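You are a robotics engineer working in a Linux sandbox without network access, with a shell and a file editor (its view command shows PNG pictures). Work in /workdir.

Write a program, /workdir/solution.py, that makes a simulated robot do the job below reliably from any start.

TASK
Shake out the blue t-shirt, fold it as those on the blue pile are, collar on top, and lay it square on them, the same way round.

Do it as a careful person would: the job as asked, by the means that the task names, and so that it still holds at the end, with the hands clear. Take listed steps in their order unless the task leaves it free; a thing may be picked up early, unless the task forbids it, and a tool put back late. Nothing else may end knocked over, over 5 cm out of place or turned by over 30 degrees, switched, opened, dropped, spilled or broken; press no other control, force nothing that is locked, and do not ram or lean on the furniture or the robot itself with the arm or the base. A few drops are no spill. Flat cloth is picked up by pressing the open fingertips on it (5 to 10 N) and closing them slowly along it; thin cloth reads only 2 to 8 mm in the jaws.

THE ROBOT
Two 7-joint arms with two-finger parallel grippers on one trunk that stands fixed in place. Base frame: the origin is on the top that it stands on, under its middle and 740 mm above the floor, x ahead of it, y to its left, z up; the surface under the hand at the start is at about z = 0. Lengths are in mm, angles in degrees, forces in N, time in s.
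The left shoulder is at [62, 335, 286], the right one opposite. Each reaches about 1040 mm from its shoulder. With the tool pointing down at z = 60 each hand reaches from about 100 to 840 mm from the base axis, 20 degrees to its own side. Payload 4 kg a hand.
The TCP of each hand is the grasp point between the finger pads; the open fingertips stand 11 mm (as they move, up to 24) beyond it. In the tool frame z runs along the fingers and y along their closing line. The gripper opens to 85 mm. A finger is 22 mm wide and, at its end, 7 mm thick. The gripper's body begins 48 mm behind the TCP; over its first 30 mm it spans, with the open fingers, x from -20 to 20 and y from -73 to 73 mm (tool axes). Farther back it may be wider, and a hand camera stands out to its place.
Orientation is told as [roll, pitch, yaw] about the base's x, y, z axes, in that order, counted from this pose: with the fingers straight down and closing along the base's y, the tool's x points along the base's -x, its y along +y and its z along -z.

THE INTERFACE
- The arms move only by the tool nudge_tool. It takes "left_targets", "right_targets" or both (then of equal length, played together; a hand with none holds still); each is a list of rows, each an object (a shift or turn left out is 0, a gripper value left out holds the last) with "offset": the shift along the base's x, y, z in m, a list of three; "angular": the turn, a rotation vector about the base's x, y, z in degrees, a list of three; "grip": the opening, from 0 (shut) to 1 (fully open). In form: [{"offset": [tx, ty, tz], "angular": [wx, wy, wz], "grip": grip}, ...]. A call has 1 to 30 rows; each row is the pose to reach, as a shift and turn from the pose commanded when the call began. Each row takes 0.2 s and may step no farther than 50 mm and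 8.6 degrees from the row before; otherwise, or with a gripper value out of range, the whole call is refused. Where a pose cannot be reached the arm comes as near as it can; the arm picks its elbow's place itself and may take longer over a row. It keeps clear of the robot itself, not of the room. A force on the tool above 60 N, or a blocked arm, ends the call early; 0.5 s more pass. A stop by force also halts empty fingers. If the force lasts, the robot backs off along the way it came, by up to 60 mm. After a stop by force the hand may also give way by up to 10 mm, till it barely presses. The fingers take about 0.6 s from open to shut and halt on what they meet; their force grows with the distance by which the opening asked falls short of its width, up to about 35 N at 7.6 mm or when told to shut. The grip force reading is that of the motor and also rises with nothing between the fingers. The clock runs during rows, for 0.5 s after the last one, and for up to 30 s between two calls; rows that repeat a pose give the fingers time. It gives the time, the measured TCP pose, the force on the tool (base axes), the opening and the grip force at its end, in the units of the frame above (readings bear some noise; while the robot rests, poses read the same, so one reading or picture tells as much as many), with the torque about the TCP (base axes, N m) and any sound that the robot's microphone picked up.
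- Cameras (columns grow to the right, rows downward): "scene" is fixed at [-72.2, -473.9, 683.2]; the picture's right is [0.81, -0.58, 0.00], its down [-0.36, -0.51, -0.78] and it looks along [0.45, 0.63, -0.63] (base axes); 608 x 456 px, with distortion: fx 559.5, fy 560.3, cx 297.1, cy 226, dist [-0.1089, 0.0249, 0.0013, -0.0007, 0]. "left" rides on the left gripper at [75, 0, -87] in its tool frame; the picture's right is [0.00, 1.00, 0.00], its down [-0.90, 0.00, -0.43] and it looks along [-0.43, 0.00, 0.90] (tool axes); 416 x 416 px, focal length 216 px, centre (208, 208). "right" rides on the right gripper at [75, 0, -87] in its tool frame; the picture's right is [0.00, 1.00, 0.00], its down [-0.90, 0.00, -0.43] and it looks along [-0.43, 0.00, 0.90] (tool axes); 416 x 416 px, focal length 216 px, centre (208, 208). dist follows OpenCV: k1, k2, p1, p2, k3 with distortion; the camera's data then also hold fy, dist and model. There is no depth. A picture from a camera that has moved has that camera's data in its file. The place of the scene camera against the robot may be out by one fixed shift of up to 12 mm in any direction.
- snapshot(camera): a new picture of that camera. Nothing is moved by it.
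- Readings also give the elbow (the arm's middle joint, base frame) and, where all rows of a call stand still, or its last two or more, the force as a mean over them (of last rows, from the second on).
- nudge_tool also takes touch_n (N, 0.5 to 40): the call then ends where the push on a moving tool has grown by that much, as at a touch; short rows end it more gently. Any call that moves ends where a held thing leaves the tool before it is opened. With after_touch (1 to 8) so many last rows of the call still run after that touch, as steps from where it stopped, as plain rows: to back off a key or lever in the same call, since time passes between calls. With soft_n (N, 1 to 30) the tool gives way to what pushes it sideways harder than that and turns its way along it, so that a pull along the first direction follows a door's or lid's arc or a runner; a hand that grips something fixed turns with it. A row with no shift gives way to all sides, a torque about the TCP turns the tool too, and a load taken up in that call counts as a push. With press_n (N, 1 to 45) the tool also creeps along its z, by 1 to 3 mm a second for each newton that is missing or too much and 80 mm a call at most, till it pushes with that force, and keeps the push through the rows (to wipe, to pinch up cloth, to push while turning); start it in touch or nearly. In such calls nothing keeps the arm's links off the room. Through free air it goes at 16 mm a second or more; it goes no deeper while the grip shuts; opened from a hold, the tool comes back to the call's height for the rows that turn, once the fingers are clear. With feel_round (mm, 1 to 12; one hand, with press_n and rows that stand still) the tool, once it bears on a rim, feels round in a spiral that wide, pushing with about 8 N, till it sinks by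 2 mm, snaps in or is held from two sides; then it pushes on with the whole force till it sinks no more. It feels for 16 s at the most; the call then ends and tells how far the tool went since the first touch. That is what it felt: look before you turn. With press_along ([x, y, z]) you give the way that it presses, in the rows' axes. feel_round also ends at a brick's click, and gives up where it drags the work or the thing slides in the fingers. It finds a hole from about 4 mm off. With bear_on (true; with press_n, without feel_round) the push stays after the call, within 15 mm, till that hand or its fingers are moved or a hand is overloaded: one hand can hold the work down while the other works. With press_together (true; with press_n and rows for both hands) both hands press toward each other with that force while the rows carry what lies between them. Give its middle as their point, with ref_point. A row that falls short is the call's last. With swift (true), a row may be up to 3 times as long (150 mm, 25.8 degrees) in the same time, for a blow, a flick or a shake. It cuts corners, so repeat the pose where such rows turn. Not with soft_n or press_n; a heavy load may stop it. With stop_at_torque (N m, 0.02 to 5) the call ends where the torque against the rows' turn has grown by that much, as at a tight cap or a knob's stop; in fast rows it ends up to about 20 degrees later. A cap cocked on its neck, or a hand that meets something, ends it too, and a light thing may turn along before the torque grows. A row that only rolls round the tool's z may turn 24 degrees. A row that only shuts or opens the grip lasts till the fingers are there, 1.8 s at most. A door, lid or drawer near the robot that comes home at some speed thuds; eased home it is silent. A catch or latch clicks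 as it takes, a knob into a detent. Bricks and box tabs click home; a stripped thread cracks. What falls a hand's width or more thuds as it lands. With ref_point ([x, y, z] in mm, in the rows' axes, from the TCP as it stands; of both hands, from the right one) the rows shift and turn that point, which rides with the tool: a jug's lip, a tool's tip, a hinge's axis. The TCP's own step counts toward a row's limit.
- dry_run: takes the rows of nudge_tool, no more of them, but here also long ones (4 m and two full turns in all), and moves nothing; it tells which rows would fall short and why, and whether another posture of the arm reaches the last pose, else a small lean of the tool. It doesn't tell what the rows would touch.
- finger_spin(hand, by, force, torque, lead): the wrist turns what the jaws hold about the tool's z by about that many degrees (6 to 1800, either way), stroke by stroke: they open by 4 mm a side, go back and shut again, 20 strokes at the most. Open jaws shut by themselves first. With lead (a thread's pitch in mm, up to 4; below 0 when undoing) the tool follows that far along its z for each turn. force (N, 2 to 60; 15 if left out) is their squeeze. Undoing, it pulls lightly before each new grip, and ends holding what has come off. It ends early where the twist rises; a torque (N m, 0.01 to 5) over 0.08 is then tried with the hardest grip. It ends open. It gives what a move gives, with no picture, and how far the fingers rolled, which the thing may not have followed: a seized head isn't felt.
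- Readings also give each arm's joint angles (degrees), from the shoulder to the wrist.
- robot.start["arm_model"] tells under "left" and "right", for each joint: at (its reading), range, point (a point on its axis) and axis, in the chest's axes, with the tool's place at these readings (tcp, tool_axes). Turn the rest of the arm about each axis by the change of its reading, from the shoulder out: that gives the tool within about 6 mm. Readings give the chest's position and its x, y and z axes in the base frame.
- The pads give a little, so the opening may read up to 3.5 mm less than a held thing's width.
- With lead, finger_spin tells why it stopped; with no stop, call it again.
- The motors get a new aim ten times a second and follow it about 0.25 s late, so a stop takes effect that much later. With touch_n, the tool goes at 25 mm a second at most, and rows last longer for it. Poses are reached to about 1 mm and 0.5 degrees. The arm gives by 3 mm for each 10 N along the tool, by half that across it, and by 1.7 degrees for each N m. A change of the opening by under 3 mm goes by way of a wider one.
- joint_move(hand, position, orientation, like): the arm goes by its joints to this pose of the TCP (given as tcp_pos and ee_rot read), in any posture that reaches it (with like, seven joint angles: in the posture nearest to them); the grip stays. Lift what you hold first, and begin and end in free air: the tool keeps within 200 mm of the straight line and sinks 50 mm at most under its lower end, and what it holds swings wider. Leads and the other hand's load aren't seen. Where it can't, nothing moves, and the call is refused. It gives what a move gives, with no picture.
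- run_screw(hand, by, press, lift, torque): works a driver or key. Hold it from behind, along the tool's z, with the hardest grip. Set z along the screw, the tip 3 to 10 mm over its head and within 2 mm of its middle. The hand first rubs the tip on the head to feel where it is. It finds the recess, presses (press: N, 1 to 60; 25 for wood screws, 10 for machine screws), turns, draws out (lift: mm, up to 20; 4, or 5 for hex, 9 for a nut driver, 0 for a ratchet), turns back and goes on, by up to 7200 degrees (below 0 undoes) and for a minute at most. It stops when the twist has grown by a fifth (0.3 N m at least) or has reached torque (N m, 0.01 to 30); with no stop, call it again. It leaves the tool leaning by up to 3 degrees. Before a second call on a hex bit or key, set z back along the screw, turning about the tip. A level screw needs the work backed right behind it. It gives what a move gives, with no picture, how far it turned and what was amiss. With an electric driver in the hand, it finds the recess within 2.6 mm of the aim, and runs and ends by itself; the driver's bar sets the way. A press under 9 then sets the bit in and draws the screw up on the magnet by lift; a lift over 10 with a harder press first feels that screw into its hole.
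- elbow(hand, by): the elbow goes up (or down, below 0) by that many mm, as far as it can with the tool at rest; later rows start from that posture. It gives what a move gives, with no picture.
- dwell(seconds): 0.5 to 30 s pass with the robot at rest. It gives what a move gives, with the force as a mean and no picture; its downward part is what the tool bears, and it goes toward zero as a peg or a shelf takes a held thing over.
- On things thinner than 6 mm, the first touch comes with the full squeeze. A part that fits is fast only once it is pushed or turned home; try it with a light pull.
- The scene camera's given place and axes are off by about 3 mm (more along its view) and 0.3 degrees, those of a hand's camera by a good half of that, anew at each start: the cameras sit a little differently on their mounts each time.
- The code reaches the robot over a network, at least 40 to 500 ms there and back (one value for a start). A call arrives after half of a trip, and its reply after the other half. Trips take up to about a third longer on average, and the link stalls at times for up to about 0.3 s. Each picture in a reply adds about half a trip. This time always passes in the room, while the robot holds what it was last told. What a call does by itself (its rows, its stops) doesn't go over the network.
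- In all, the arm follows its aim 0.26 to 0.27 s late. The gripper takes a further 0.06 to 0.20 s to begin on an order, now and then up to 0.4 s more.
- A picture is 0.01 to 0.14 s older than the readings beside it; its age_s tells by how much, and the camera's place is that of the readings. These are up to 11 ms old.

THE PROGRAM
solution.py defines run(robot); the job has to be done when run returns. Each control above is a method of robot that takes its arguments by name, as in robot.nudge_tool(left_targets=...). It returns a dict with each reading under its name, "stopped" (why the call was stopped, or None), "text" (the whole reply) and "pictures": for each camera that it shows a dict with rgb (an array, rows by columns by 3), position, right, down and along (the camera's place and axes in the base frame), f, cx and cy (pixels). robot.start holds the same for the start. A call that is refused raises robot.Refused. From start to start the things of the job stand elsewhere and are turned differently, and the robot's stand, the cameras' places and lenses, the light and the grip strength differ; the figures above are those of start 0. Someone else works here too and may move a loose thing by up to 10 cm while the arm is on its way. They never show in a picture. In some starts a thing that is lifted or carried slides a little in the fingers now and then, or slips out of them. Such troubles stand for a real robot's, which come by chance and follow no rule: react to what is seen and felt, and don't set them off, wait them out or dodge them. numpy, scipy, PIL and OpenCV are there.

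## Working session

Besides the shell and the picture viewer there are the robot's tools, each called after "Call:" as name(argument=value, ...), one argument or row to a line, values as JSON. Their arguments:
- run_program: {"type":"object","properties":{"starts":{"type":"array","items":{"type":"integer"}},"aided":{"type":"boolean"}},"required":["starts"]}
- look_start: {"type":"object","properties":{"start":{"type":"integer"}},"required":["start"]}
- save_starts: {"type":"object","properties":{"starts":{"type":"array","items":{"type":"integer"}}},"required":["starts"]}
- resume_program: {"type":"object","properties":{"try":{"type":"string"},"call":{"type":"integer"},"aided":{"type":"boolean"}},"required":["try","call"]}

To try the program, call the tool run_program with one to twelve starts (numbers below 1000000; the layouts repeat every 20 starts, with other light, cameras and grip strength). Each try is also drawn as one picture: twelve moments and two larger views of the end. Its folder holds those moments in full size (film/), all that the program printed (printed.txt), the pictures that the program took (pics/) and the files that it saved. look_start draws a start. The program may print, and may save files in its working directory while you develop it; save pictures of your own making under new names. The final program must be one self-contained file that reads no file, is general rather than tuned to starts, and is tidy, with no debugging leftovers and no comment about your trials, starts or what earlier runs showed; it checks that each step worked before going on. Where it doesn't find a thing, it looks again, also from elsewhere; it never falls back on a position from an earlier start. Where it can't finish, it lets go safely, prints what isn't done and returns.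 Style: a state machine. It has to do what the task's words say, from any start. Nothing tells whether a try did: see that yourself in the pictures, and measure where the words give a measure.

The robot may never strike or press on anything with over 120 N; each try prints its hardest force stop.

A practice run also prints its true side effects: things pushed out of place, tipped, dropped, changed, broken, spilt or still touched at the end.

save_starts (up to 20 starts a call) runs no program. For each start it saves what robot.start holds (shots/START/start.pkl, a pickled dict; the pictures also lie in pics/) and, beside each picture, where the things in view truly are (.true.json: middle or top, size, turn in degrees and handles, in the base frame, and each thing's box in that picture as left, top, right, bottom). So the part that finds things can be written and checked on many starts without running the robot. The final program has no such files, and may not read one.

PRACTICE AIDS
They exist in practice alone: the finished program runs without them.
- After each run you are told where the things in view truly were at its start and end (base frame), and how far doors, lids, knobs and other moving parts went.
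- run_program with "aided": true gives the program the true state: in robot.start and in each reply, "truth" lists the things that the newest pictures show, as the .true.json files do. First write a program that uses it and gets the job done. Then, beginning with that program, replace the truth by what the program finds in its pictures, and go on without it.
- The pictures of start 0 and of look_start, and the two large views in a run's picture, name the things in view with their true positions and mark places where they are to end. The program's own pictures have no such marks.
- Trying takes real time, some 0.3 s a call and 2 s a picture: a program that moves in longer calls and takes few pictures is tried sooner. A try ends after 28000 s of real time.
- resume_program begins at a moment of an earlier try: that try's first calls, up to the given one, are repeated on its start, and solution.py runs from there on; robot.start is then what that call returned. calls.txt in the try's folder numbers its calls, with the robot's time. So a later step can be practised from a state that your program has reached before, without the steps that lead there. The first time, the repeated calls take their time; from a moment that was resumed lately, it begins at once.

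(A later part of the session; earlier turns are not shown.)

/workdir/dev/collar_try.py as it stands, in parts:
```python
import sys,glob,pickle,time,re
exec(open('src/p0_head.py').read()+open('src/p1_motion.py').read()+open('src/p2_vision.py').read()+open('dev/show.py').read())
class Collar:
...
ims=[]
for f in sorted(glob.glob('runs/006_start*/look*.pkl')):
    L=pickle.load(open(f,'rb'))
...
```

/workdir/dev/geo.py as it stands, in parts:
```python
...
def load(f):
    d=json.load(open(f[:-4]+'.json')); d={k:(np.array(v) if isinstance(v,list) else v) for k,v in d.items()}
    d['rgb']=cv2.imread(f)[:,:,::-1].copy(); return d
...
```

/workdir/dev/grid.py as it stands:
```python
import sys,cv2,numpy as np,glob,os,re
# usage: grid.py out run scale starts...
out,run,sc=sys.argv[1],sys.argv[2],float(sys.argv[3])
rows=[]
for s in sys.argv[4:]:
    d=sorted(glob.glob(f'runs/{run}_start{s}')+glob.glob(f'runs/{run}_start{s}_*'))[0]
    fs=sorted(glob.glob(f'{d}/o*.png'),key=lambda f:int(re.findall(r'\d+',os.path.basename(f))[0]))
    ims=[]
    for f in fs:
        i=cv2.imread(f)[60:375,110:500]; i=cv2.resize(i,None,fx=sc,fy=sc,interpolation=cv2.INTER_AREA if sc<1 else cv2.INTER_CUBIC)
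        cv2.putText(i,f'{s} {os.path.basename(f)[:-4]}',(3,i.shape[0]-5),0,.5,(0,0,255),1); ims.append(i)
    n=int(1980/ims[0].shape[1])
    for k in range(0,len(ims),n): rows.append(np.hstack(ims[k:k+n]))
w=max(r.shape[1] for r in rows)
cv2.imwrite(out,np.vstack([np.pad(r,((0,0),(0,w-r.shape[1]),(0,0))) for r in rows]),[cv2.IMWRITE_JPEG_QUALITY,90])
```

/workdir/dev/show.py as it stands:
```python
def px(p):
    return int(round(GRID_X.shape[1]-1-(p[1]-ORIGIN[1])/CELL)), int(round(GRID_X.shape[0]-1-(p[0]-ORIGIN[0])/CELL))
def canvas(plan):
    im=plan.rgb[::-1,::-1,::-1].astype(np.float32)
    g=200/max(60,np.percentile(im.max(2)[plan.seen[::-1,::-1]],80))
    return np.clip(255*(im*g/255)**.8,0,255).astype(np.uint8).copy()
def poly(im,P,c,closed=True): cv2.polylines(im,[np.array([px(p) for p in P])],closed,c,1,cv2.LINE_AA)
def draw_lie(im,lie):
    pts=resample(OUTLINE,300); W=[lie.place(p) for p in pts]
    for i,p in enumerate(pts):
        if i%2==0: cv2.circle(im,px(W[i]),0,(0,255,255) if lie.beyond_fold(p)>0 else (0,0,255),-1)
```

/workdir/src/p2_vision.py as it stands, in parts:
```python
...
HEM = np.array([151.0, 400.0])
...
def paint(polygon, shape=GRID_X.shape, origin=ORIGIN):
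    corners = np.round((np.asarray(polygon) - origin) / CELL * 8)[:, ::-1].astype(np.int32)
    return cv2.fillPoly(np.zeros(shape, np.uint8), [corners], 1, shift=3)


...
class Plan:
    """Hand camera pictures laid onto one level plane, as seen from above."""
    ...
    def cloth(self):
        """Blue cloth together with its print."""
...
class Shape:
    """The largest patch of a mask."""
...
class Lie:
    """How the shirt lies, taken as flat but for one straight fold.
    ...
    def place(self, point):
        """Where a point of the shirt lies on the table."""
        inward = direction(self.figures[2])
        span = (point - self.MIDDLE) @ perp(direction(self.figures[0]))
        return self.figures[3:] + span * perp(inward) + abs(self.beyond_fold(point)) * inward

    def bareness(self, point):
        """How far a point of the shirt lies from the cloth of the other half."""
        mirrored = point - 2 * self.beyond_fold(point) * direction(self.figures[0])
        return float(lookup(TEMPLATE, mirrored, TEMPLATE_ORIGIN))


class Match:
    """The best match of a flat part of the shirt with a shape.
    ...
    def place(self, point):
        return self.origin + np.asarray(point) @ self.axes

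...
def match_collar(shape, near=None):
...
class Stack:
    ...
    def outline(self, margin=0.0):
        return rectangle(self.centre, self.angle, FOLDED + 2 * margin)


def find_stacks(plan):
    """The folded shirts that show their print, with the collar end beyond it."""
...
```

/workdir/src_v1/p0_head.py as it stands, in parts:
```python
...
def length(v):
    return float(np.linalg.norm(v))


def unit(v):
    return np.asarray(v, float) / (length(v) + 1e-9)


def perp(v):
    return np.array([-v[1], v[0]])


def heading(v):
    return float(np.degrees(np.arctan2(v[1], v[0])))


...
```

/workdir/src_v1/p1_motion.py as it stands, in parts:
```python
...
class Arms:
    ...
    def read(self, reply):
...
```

View /tmp/a.jpg

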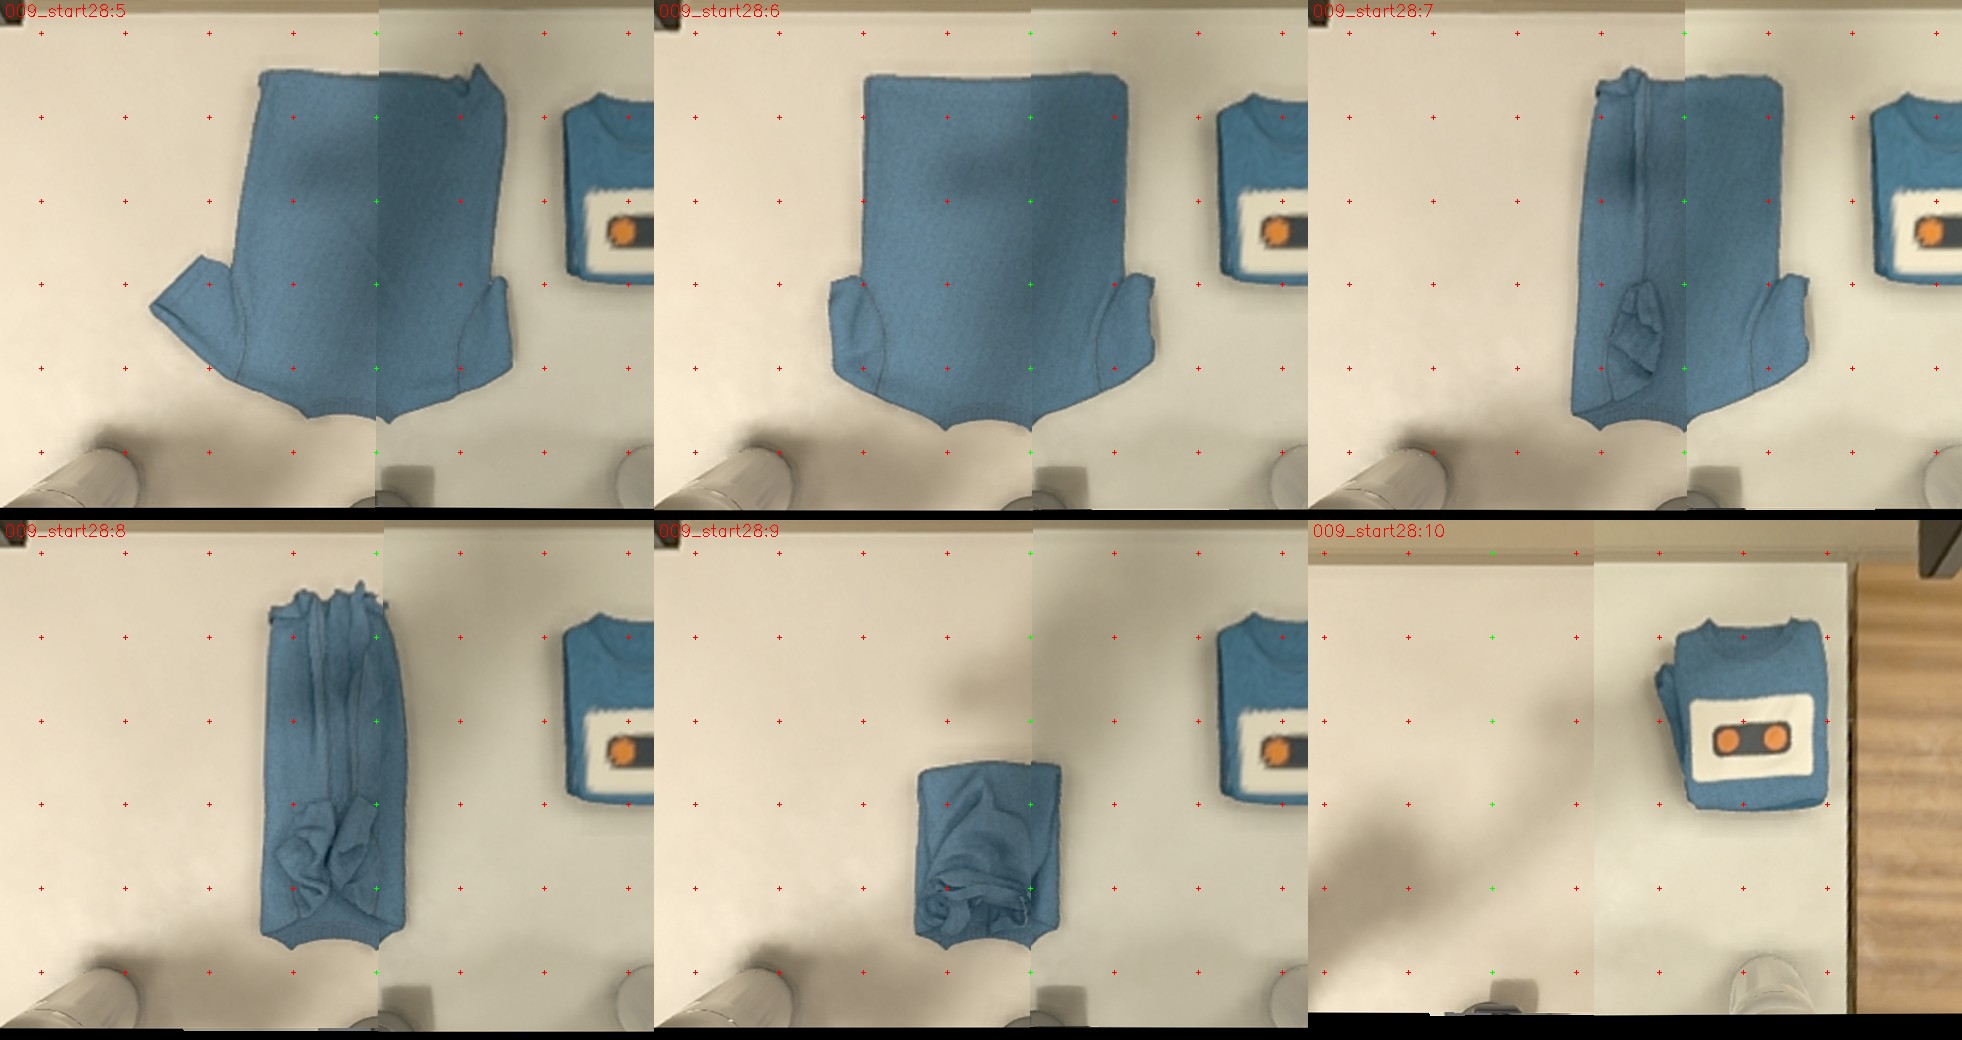

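View /workdir/runs/009_start28/film.png

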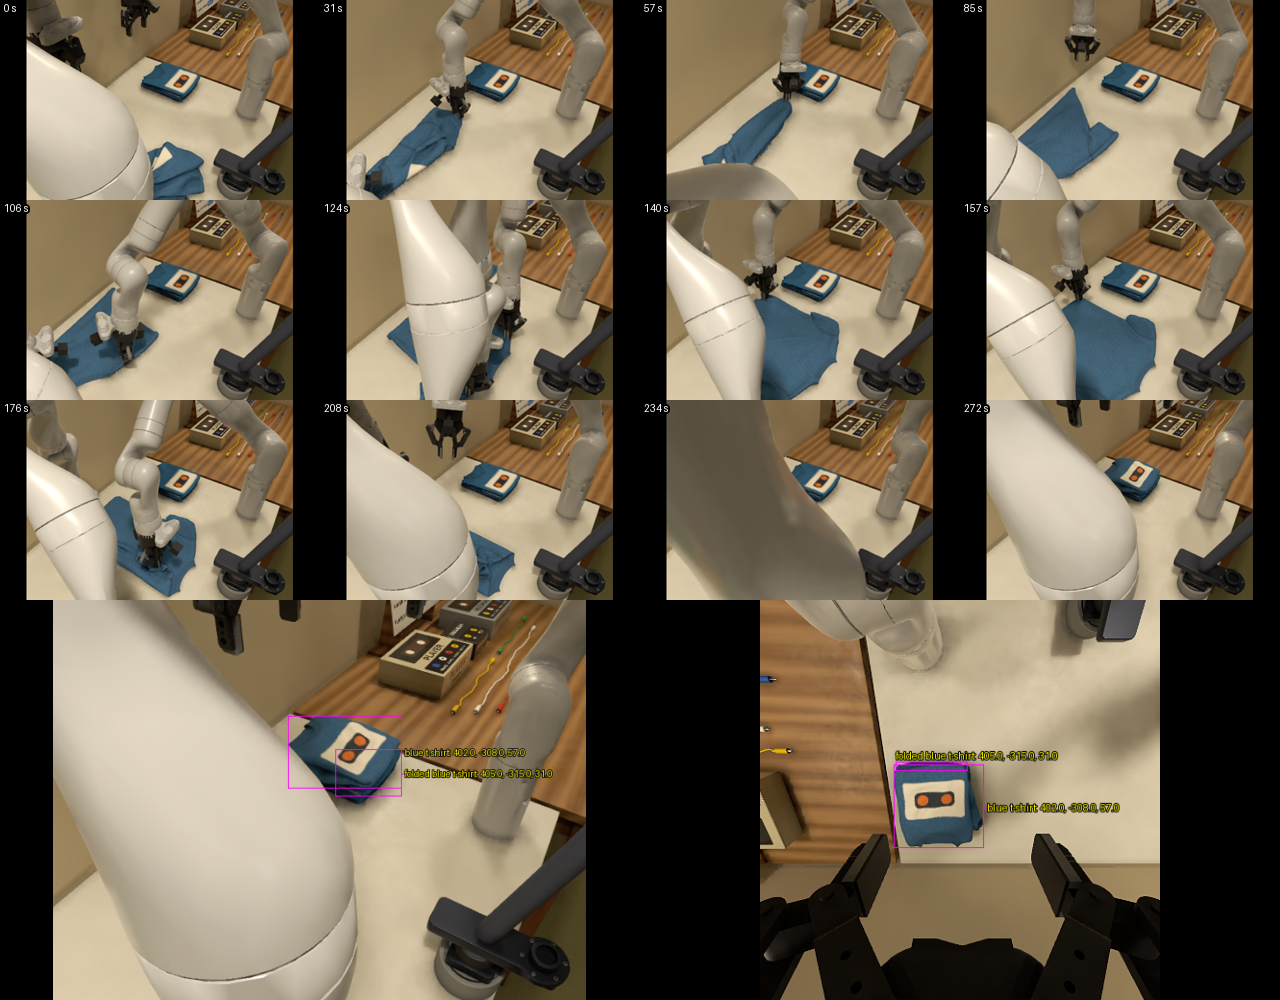

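```bash
cd /workdir && for s in 20 33 24 25 26 28; do echo "-- $s"; grep -E -B1 "nudge9P" runs/009_start$s/log.txt | grep -v '^--' | sed -E 's/ q [-0-9 ]+//g; s/ w=[0-9]+ c=[0-9.]+//' | awk '{print}' | cut -c1-170 | grep -E "take_tail|pick_up" ; done
```

```text
-- 20
6 [pick_up] nudge12 t=14.9 | L 227 77 38 r 0 0 -34 F 0 0 1 o=42.6| R 390 -490 353 r -0 0 -50 F 0 0 1 o=42.2
7 [pick_up] nudge9P t=17.5 | L 223 72 28 r 0 -0 -34 F -0 1 4 o=2.7| R 390 -490 353 r -0 0 -50 F 0 -0 1 o=42.2
13 [take_tail] nudge11 t=36.9 | L 381 343 39 r -7 7 44 F 0 -0 -0 o=2.3| R 324 -35 37 r -0 -0 24 F 0 0 1 o=30.1
14 [take_tail] nudge9P t=39.6 | L 381 343 39 r -7 7 44 F -0 -1 0 o=2.3| R 326 -40 29 r 0 -1 23 F -0 1 5 o=7.0
22 [take_tail] nudge12 t=63.6 | L 422 182 35 r 0 0 63 F -0 -0 -0 o=30.2| R 379 -165 39 r 7 7 -44 F 1 1 2 o=3.1
23 [take_tail] nudge9P t=66.1 | L 419 184 28 r -1 0 63 F 2 -1 6 o=6.0| R 379 -165 39 r 7 7 -44 F 0 0 1 o=3.1
31 [take_tail] nudge11 t=91.0 | L 380 342 39 r -7 7 44 F -0 -1 0 o=5.3| R 299 -30 36 r 0 -0 35 F 0 0 0 o=29.2
32 [take_tail] nudge9P t=93.5 | L 380 342 39 r -7 7 44 F -0 -1 -0 o=5.3| R 302 -35 26 r 0 -0 35 F -2 0 8 o=0.0
40 [pick_up] nudge16 t=107.6 | L 397 332 38 r 0 0 87 F 0 -0 0 o=42.0| R 389 -491 352 r -0 0 -50 F 0 0 -0 o=42.4
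41 [pick_up] nudge9P t=110.7 | L 391 333 30 r -0 0 87 F 0 0 6 o=6.3| R 389 -491 352 r -0 0 -50 F 0 0 1 o=42.4
47 [take_tail] nudge12 t=129.3 | L 380 345 38 r -8 7 45 F 0 -1 1 o=5.9| R 422 -43 35 r 0 0 -30 F 0 0 -0 o=29.6
48 [take_tail] nudge9P t=131.8 | L 380 345 38 r -8 7 45 F 0 -1 2 o=5.9| R 427 -38 26 r 0 0 -30 F -1 -1 7 o=0.1
58 [pick_up] nudge17 t=155.8 | L 425 185 37 r -0 0 95 F 1 -0 -0 o=42.4| R 390 -490 353 r 0 -0 -50 F 1 0 -0 o=42.9
59 [pick_up] nudge9P t=158.4 | L 418 185 30 r -0 0 95 F 1 1 3 o=0.1| R 390 -490 353 r 0 -0 -50 F 1 0 -0 o=42.9
-- 33
4 [pick_up] nudge20 t=8.5 | L 186 168 37 r 0 -14 117 F -0 0 -0 o=42.5| R 390 -489 354 r 0 0 -50 F -1 -1 -0 o=42.0
5 [pick_up] nudge9P t=11.1 | L 180 166 29 r -0 -14 117 F 0 1 5 o=2.5| R 390 -489 354 r 0 0 -50 F 0 0 1 o=42.0
11 [take_tail] nudge19 t=32.1 | L 330 396 39 r -7 7 44 F 0 -1 1 o=2.5| R 206 -30 35 r -0 -0 -108 F 0 0 -0 o=29.6
12 [take_tail] nudge9P t=34.8 | L 330 396 39 r -7 7 44 F 0 -0 0 o=2.5| R 212 -32 26 r -0 0 -108 F -2 1 8 o=0.0
20 [pick_up] nudge18 t=51.6 | L 351 383 38 r 0 0 104 F -0 0 -0 o=42.3| R 390 -489 353 r 0 -0 -50 F 0 0 0 o=42.4
21 [pick_up] nudge9P t=54.3 | L 345 382 28 r 0 0 104 F -0 1 7 o=2.2| R 390 -489 353 r 0 -0 -50 F 0 -0 0 o=42.4
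27 [take_tail] nudge11 t=73.2 | L 329 395 40 r -8 7 44 F 0 -0 -0 o=2.2| R 304 -27 33 r -0 0 -55 F 1 0 0 o=30.2
28 [take_tail] nudge9P t=75.8 | L 329 395 40 r -8 7 44 F 1 -0 -1 o=2.2| R 311 -23 26 r 0 0 -55 F -2 0 6 o=2.6
38 [take_tail] nudge11 t=107.7 | L 328 334 36 r 0 7 50 F 0 0 -0 o=30.0| R 329 -112 40 r 7 7 -45 F 0 0 0 o=2.4
39 [take_tail] nudge9P t=110.3 | L 325 339 26 r -1 7 50 F 1 -2 5 o=2.0| R 329 -112 40 r 7 7 -45 F 0 -0 0 o=2.4
83 [take_tail] nudge23 t=235.4 | L 331 395 39 r -7 7 44 F 0 -0 0 o=6.0| R 294 -5 36 r 0 0 -135 F -1 1 -1 o=30.6
84 [take_tail] nudge9P t=238.0 | L 331 395 39 r -7 7 44 F -0 0 1 o=6.0| R 298 -8 26 r 0 0 -135 F -2 0 5 o=3.6
-- 24
6 [pick_up] nudge23 t=27.9 | L 279 109 38 r 0 -0 137 F 0 -0 1 o=41.4| R 389 -490 351 r 0 0 -50 F 0 -0 0 o=42.5
7 [pick_up] nudge9P t=30.4 | L 275 104 28 r 0 0 137 F 1 0 6 o=3.8| R 389 -490 351 r 0 0 -50 F 0 0 1 o=42.5
13 [take_tail] nudge20 t=50.8 | L 429 334 39 r -7 7 44 F -0 0 0 o=3.3| R 441 -87 37 r 0 0 -118 F 0 -1 0 o=30.0
14 [take_tail] nudge9P t=53.3 | L 429 334 39 r -7 7 44 F -0 0 -0 o=3.3| R 448 -89 27 r 0 0 -118 F -1 1 6 o=2.7
22 [take_tail] nudge12 t=77.2 | L 434 275 32 r -0 0 58 F -0 0 0 o=30.6| R 426 -172 39 r 7 7 -44 F -0 -1 -0 o=2.0
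23 [take_tail] nudge9P t=79.7 | L 430 278 26 r -0 0 58 F 1 -2 6 o=4.5| R 426 -172 39 r 7 7 -44 F -0 0 0 o=2.0
-- 25
4 [pick_up] nudge12 t=6.1 | L 267 5 38 r 0 0 10 F 0 -0 2 o=41.5| R 390 -488 353 r 0 0 -50 F 1 -1 1 o=42.2
5 [pick_up] nudge9P t=8.5 | L 267 11 34 r 0 0 10 F -0 -1 4 o=3.2| R 390 -488 353 r 0 0 -50 F 0 -1 0 o=42.2
11 [take_tail] nudge16 t=26.1 | L 430 345 39 r -7 7 44 F 0 -0 0 o=2.9| R 320 13 34 r 0 -0 -88 F 0 -1 -1 o=29.4
12 [take_tail] nudge9P t=28.5 | L 430 345 39 r -7 7 44 F -1 0 -0 o=2.9| R 326 13 26 r 0 -0 -88 F -1 -0 5 o=2.6
20 [take_tail] nudge17 t=51.2 | L 382 295 34 r 0 0 97 F 1 -1 0 o=29.6| R 430 -166 39 r 7 7 -45 F -0 0 0 o=2.6
21 [take_tail] nudge9P t=53.6 | L 377 295 28 r -0 0 97 F 2 0 4 o=3.2| R 430 -166 39 r 7 7 -45 F -1 1 1 o=2.6
-- 26
4 [pick_up] nudge11 t=7.9 | L 280 144 38 r -0 0 -31 F -1 -0 0 o=41.8| R 390 -489 354 r -0 0 -50 F 0 -0 0 o=42.5
5 [pick_up] nudge9P t=10.8 | L 276 139 29 r -0 0 -31 F -0 0 2 o=3.6| R 390 -489 354 r 0 0 -50 F -0 0 0 o=42.5
11 [take_tail] nudge13 t=32.3 | L 429 391 38 r -7 7 45 F -1 -0 0 o=3.4| R 518 -20 35 r 0 -0 -50 F 1 -0 1 o=29.8
12 [take_tail] nudge9P t=35.2 | L 429 391 39 r -7 7 45 F -0 0 0 o=3.4| R 524 -15 26 r 0 -0 -50 F -1 -1 7 o=1.8
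20 [take_tail] nudge13 t=60.6 | L 507 312 35 r 0 0 21 F -0 -0 0 o=29.9| R 428 -116 39 r 7 7 -45 F 0 0 -0 o=1.8
21 [take_tail] nudge9P t=63.4 | L 507 317 27 r -0 -0 21 F -0 -1 6 o=6.0| R 428 -116 39 r 7 7 -45 F -0 1 0 o=1.8
-- 28
4 [pick_up] nudge20 t=8.6 | L 263 90 38 r 0 0 116 F 0 0 1 o=42.5| R 393 -489 352 r 0 0 -50 F 0 0 1 o=42.2
5 [pick_up] nudge9P t=11.2 | L 257 87 28 r 0 0 116 F 1 1 6 o=3.6| R 393 -489 352 r 0 0 -50 F 0 0 1 o=42.2
11 [take_tail] nudge19 t=31.3 | L 424 342 38 r -7 7 44 F -0 -0 -0 o=2.7| R 407 -72 33 r -0 -0 -107 F 0 -0 -0 o=30.0
12 [take_tail] nudge9P t=33.9 | L 424 342 38 r -7 7 44 F 0 -0 0 o=2.7| R 413 -75 27 r 0 -0 -107 F -2 -0 6 o=1.9
20 [take_tail] nudge20 t=64.5 | L 361 275 34 r -0 0 112 F -0 -1 0 o=29.5| R 425 -163 38 r 7 7 -44 F 1 -0 0 o=1.9
21 [take_tail] nudge9P t=67.0 | L 355 273 27 r -0 0 112 F 0 1 7 o=2.2| R 425 -163 37 r 7 7 -44 F 0 0 -0 o=1.9
```

```bash
cd /workdir && python dev/grid.py /tmp/a.jpg 009 0.72 20 26 24
```

```text
(no output)
```

View /tmp/a.jpg

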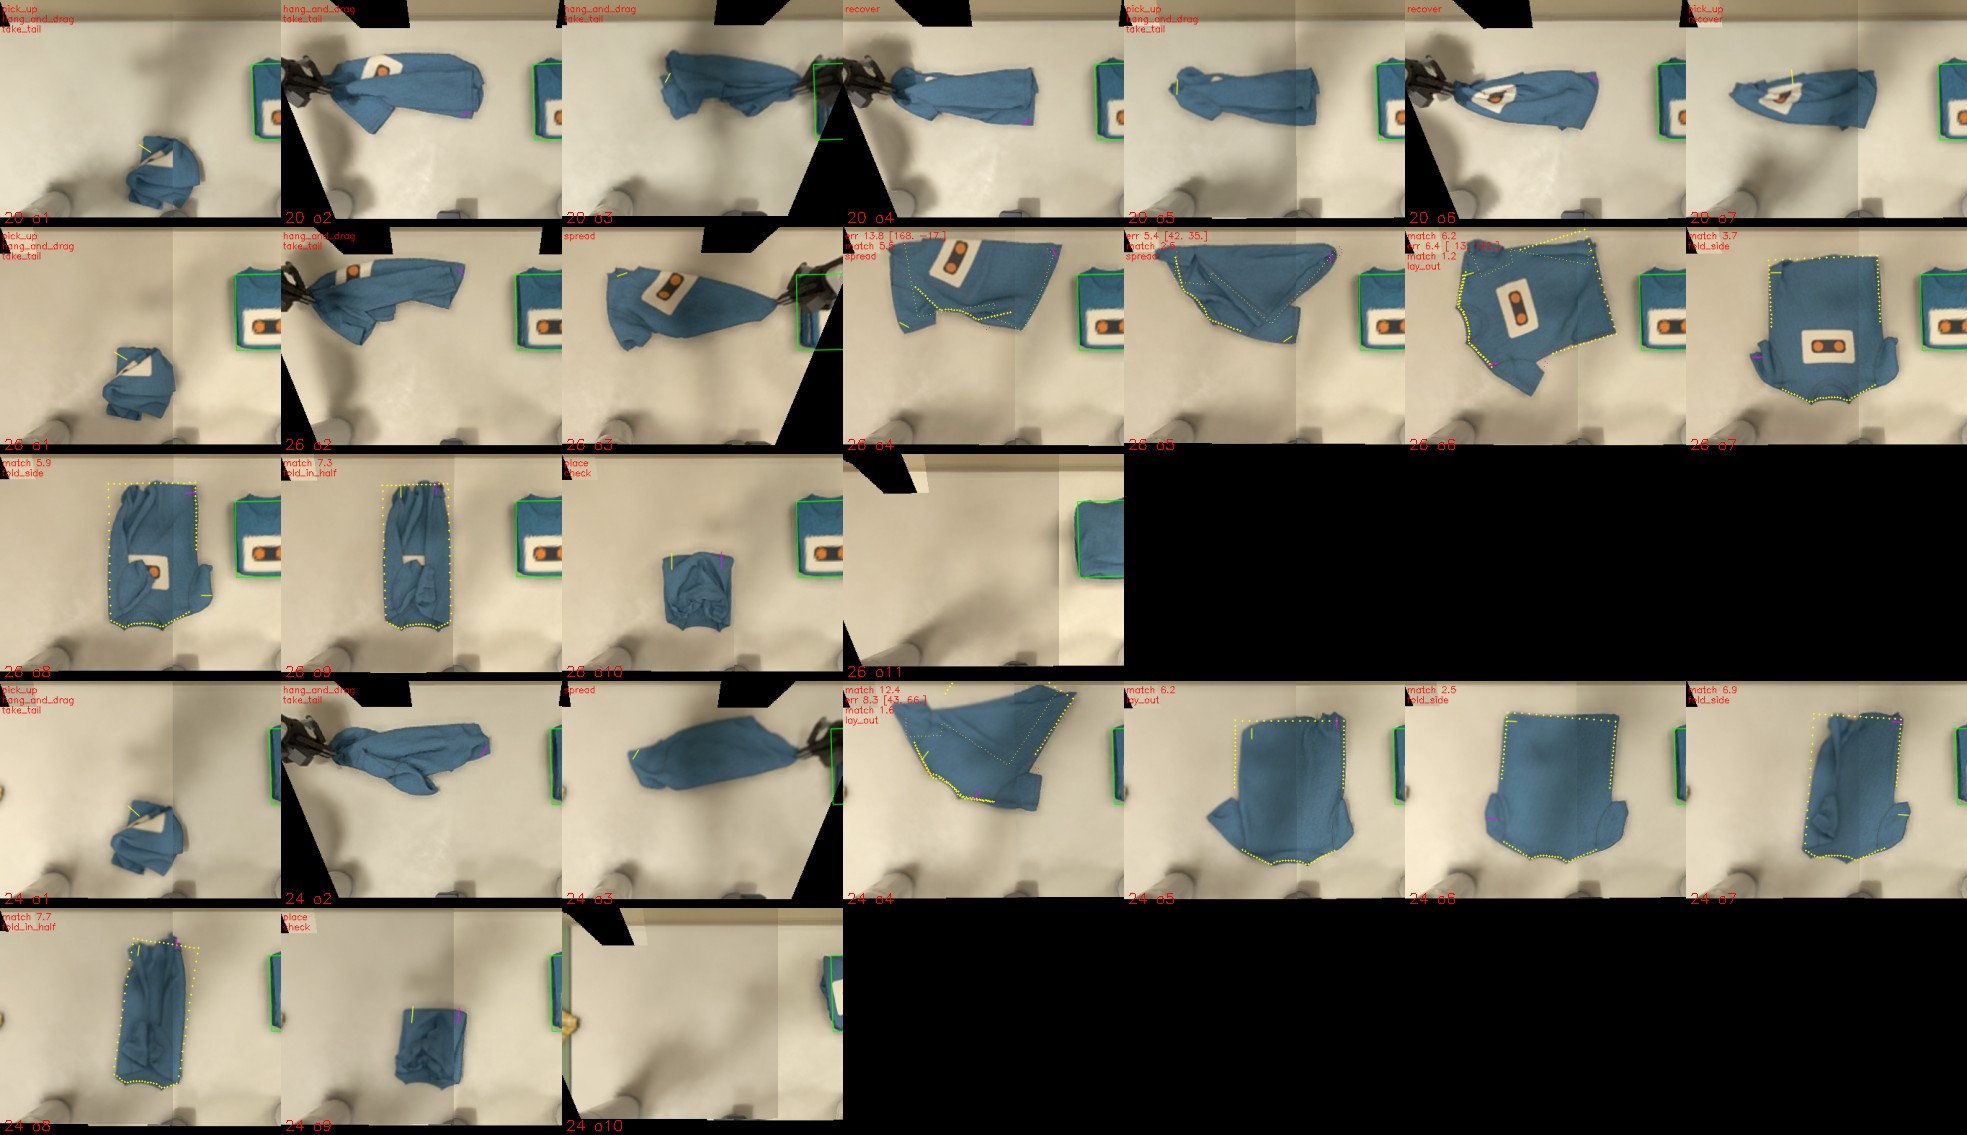

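```bash
cd /workdir && cat > dev/rec_try.py <<'EOF'
import sys,glob,pickle,re,os
exec(''.join(open(f'src/{f}.py').read() for f in ('p0_head','p1_motion','p2_vision')))
exec(open('dev/show.py').read())
def match_hem(shape):
    corners = [place for place, _, _ in shape.corners(135)]
    guesses = [[*((a + b) / 2 - HEM[1] * perp(unit(a - b))), heading(perp(a - b))]
               for a, b in itertools.permutations(corners, 2) if abs(length(a - b) - 2 * HEM[0]) < 45]
    rim = np.vstack([np.linspace(HEM * [-1, 1], HEM, 20)] + [np.linspace([u, 290], [u, 390], 8) for u in (-HEM[0], HEM[0])])
    inner = np.array(list(itertools.product(range(-120, 121, 40), (270, 320, 370))))
    return Match(shape, rim, np.ones(len(rim)), inner, np.array(guesses)) if guesses else None
ims=[]
for d in sorted(glob.glob('runs/006_*')+glob.glob('runs/009_*')):
    for f in sorted(glob.glob(d+'/look*.pkl'),key=lambda f:int(re.findall(r'\d+',f)[-1])):
        L=pickle.load(open(f,'rb'))
        if len(L['pictures'])<2 or L['done']!='spread': continue
        plan=Plan(L['pictures'],3); 
        st=find_stacks(Plan(L['pictures'],39)); pile=[s for s in st if s.centre[1]<-200]
        m=plan.cloth()
        if pile: m=m&(1-paint(pile[0].outline(24)))
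        sh=Shape(m)
        c=match_collar(sh); h=match_hem(sh); lie=Lie(sh)
        bare=min(lie.bareness(np.array([u,50.])) for u in (-110,0,110))
        c2=match_collar(sh,lie.place(np.zeros(2)))
        im=canvas(plan)
        for p in c.place(c.rim): cv2.circle(im,px(p),1,(0,255,255),-1)
        if h:
            for p in h.place(h.rim): cv2.circle(im,px(p),1,(0,0,255),-1)
        im=im[60:375,110:480].copy()
        t=f"{d[5:8]}_{d[-2:]}:{re.findall(r'[0-9]+',f)[-1]} c{c.error:.1f} h{h.error if h else 0:.1f} L{lie.error:.0f} b{bare:.0f} n{c2.error:.1f}"
        cv2.putText(im,t,(2,305),0,.55,(0,0,0),2); ims.append(cv2.resize(im,None,fx=.76,fy=.76,interpolation=cv2.INTER_AREA))
cols=7
rows=[np.hstack(ims[i:i+cols]) for i in range(0,len(ims),cols)]; w=rows[0].shape[1]
cv2.imwrite('/tmp/a.jpg',np.vstack([np.pad(r,((0,0),(0,w-r.shape[1]),(0,0))) for r in rows]))
print(len(ims))
EOF
python dev/rec_try.py
```

```text
36
```

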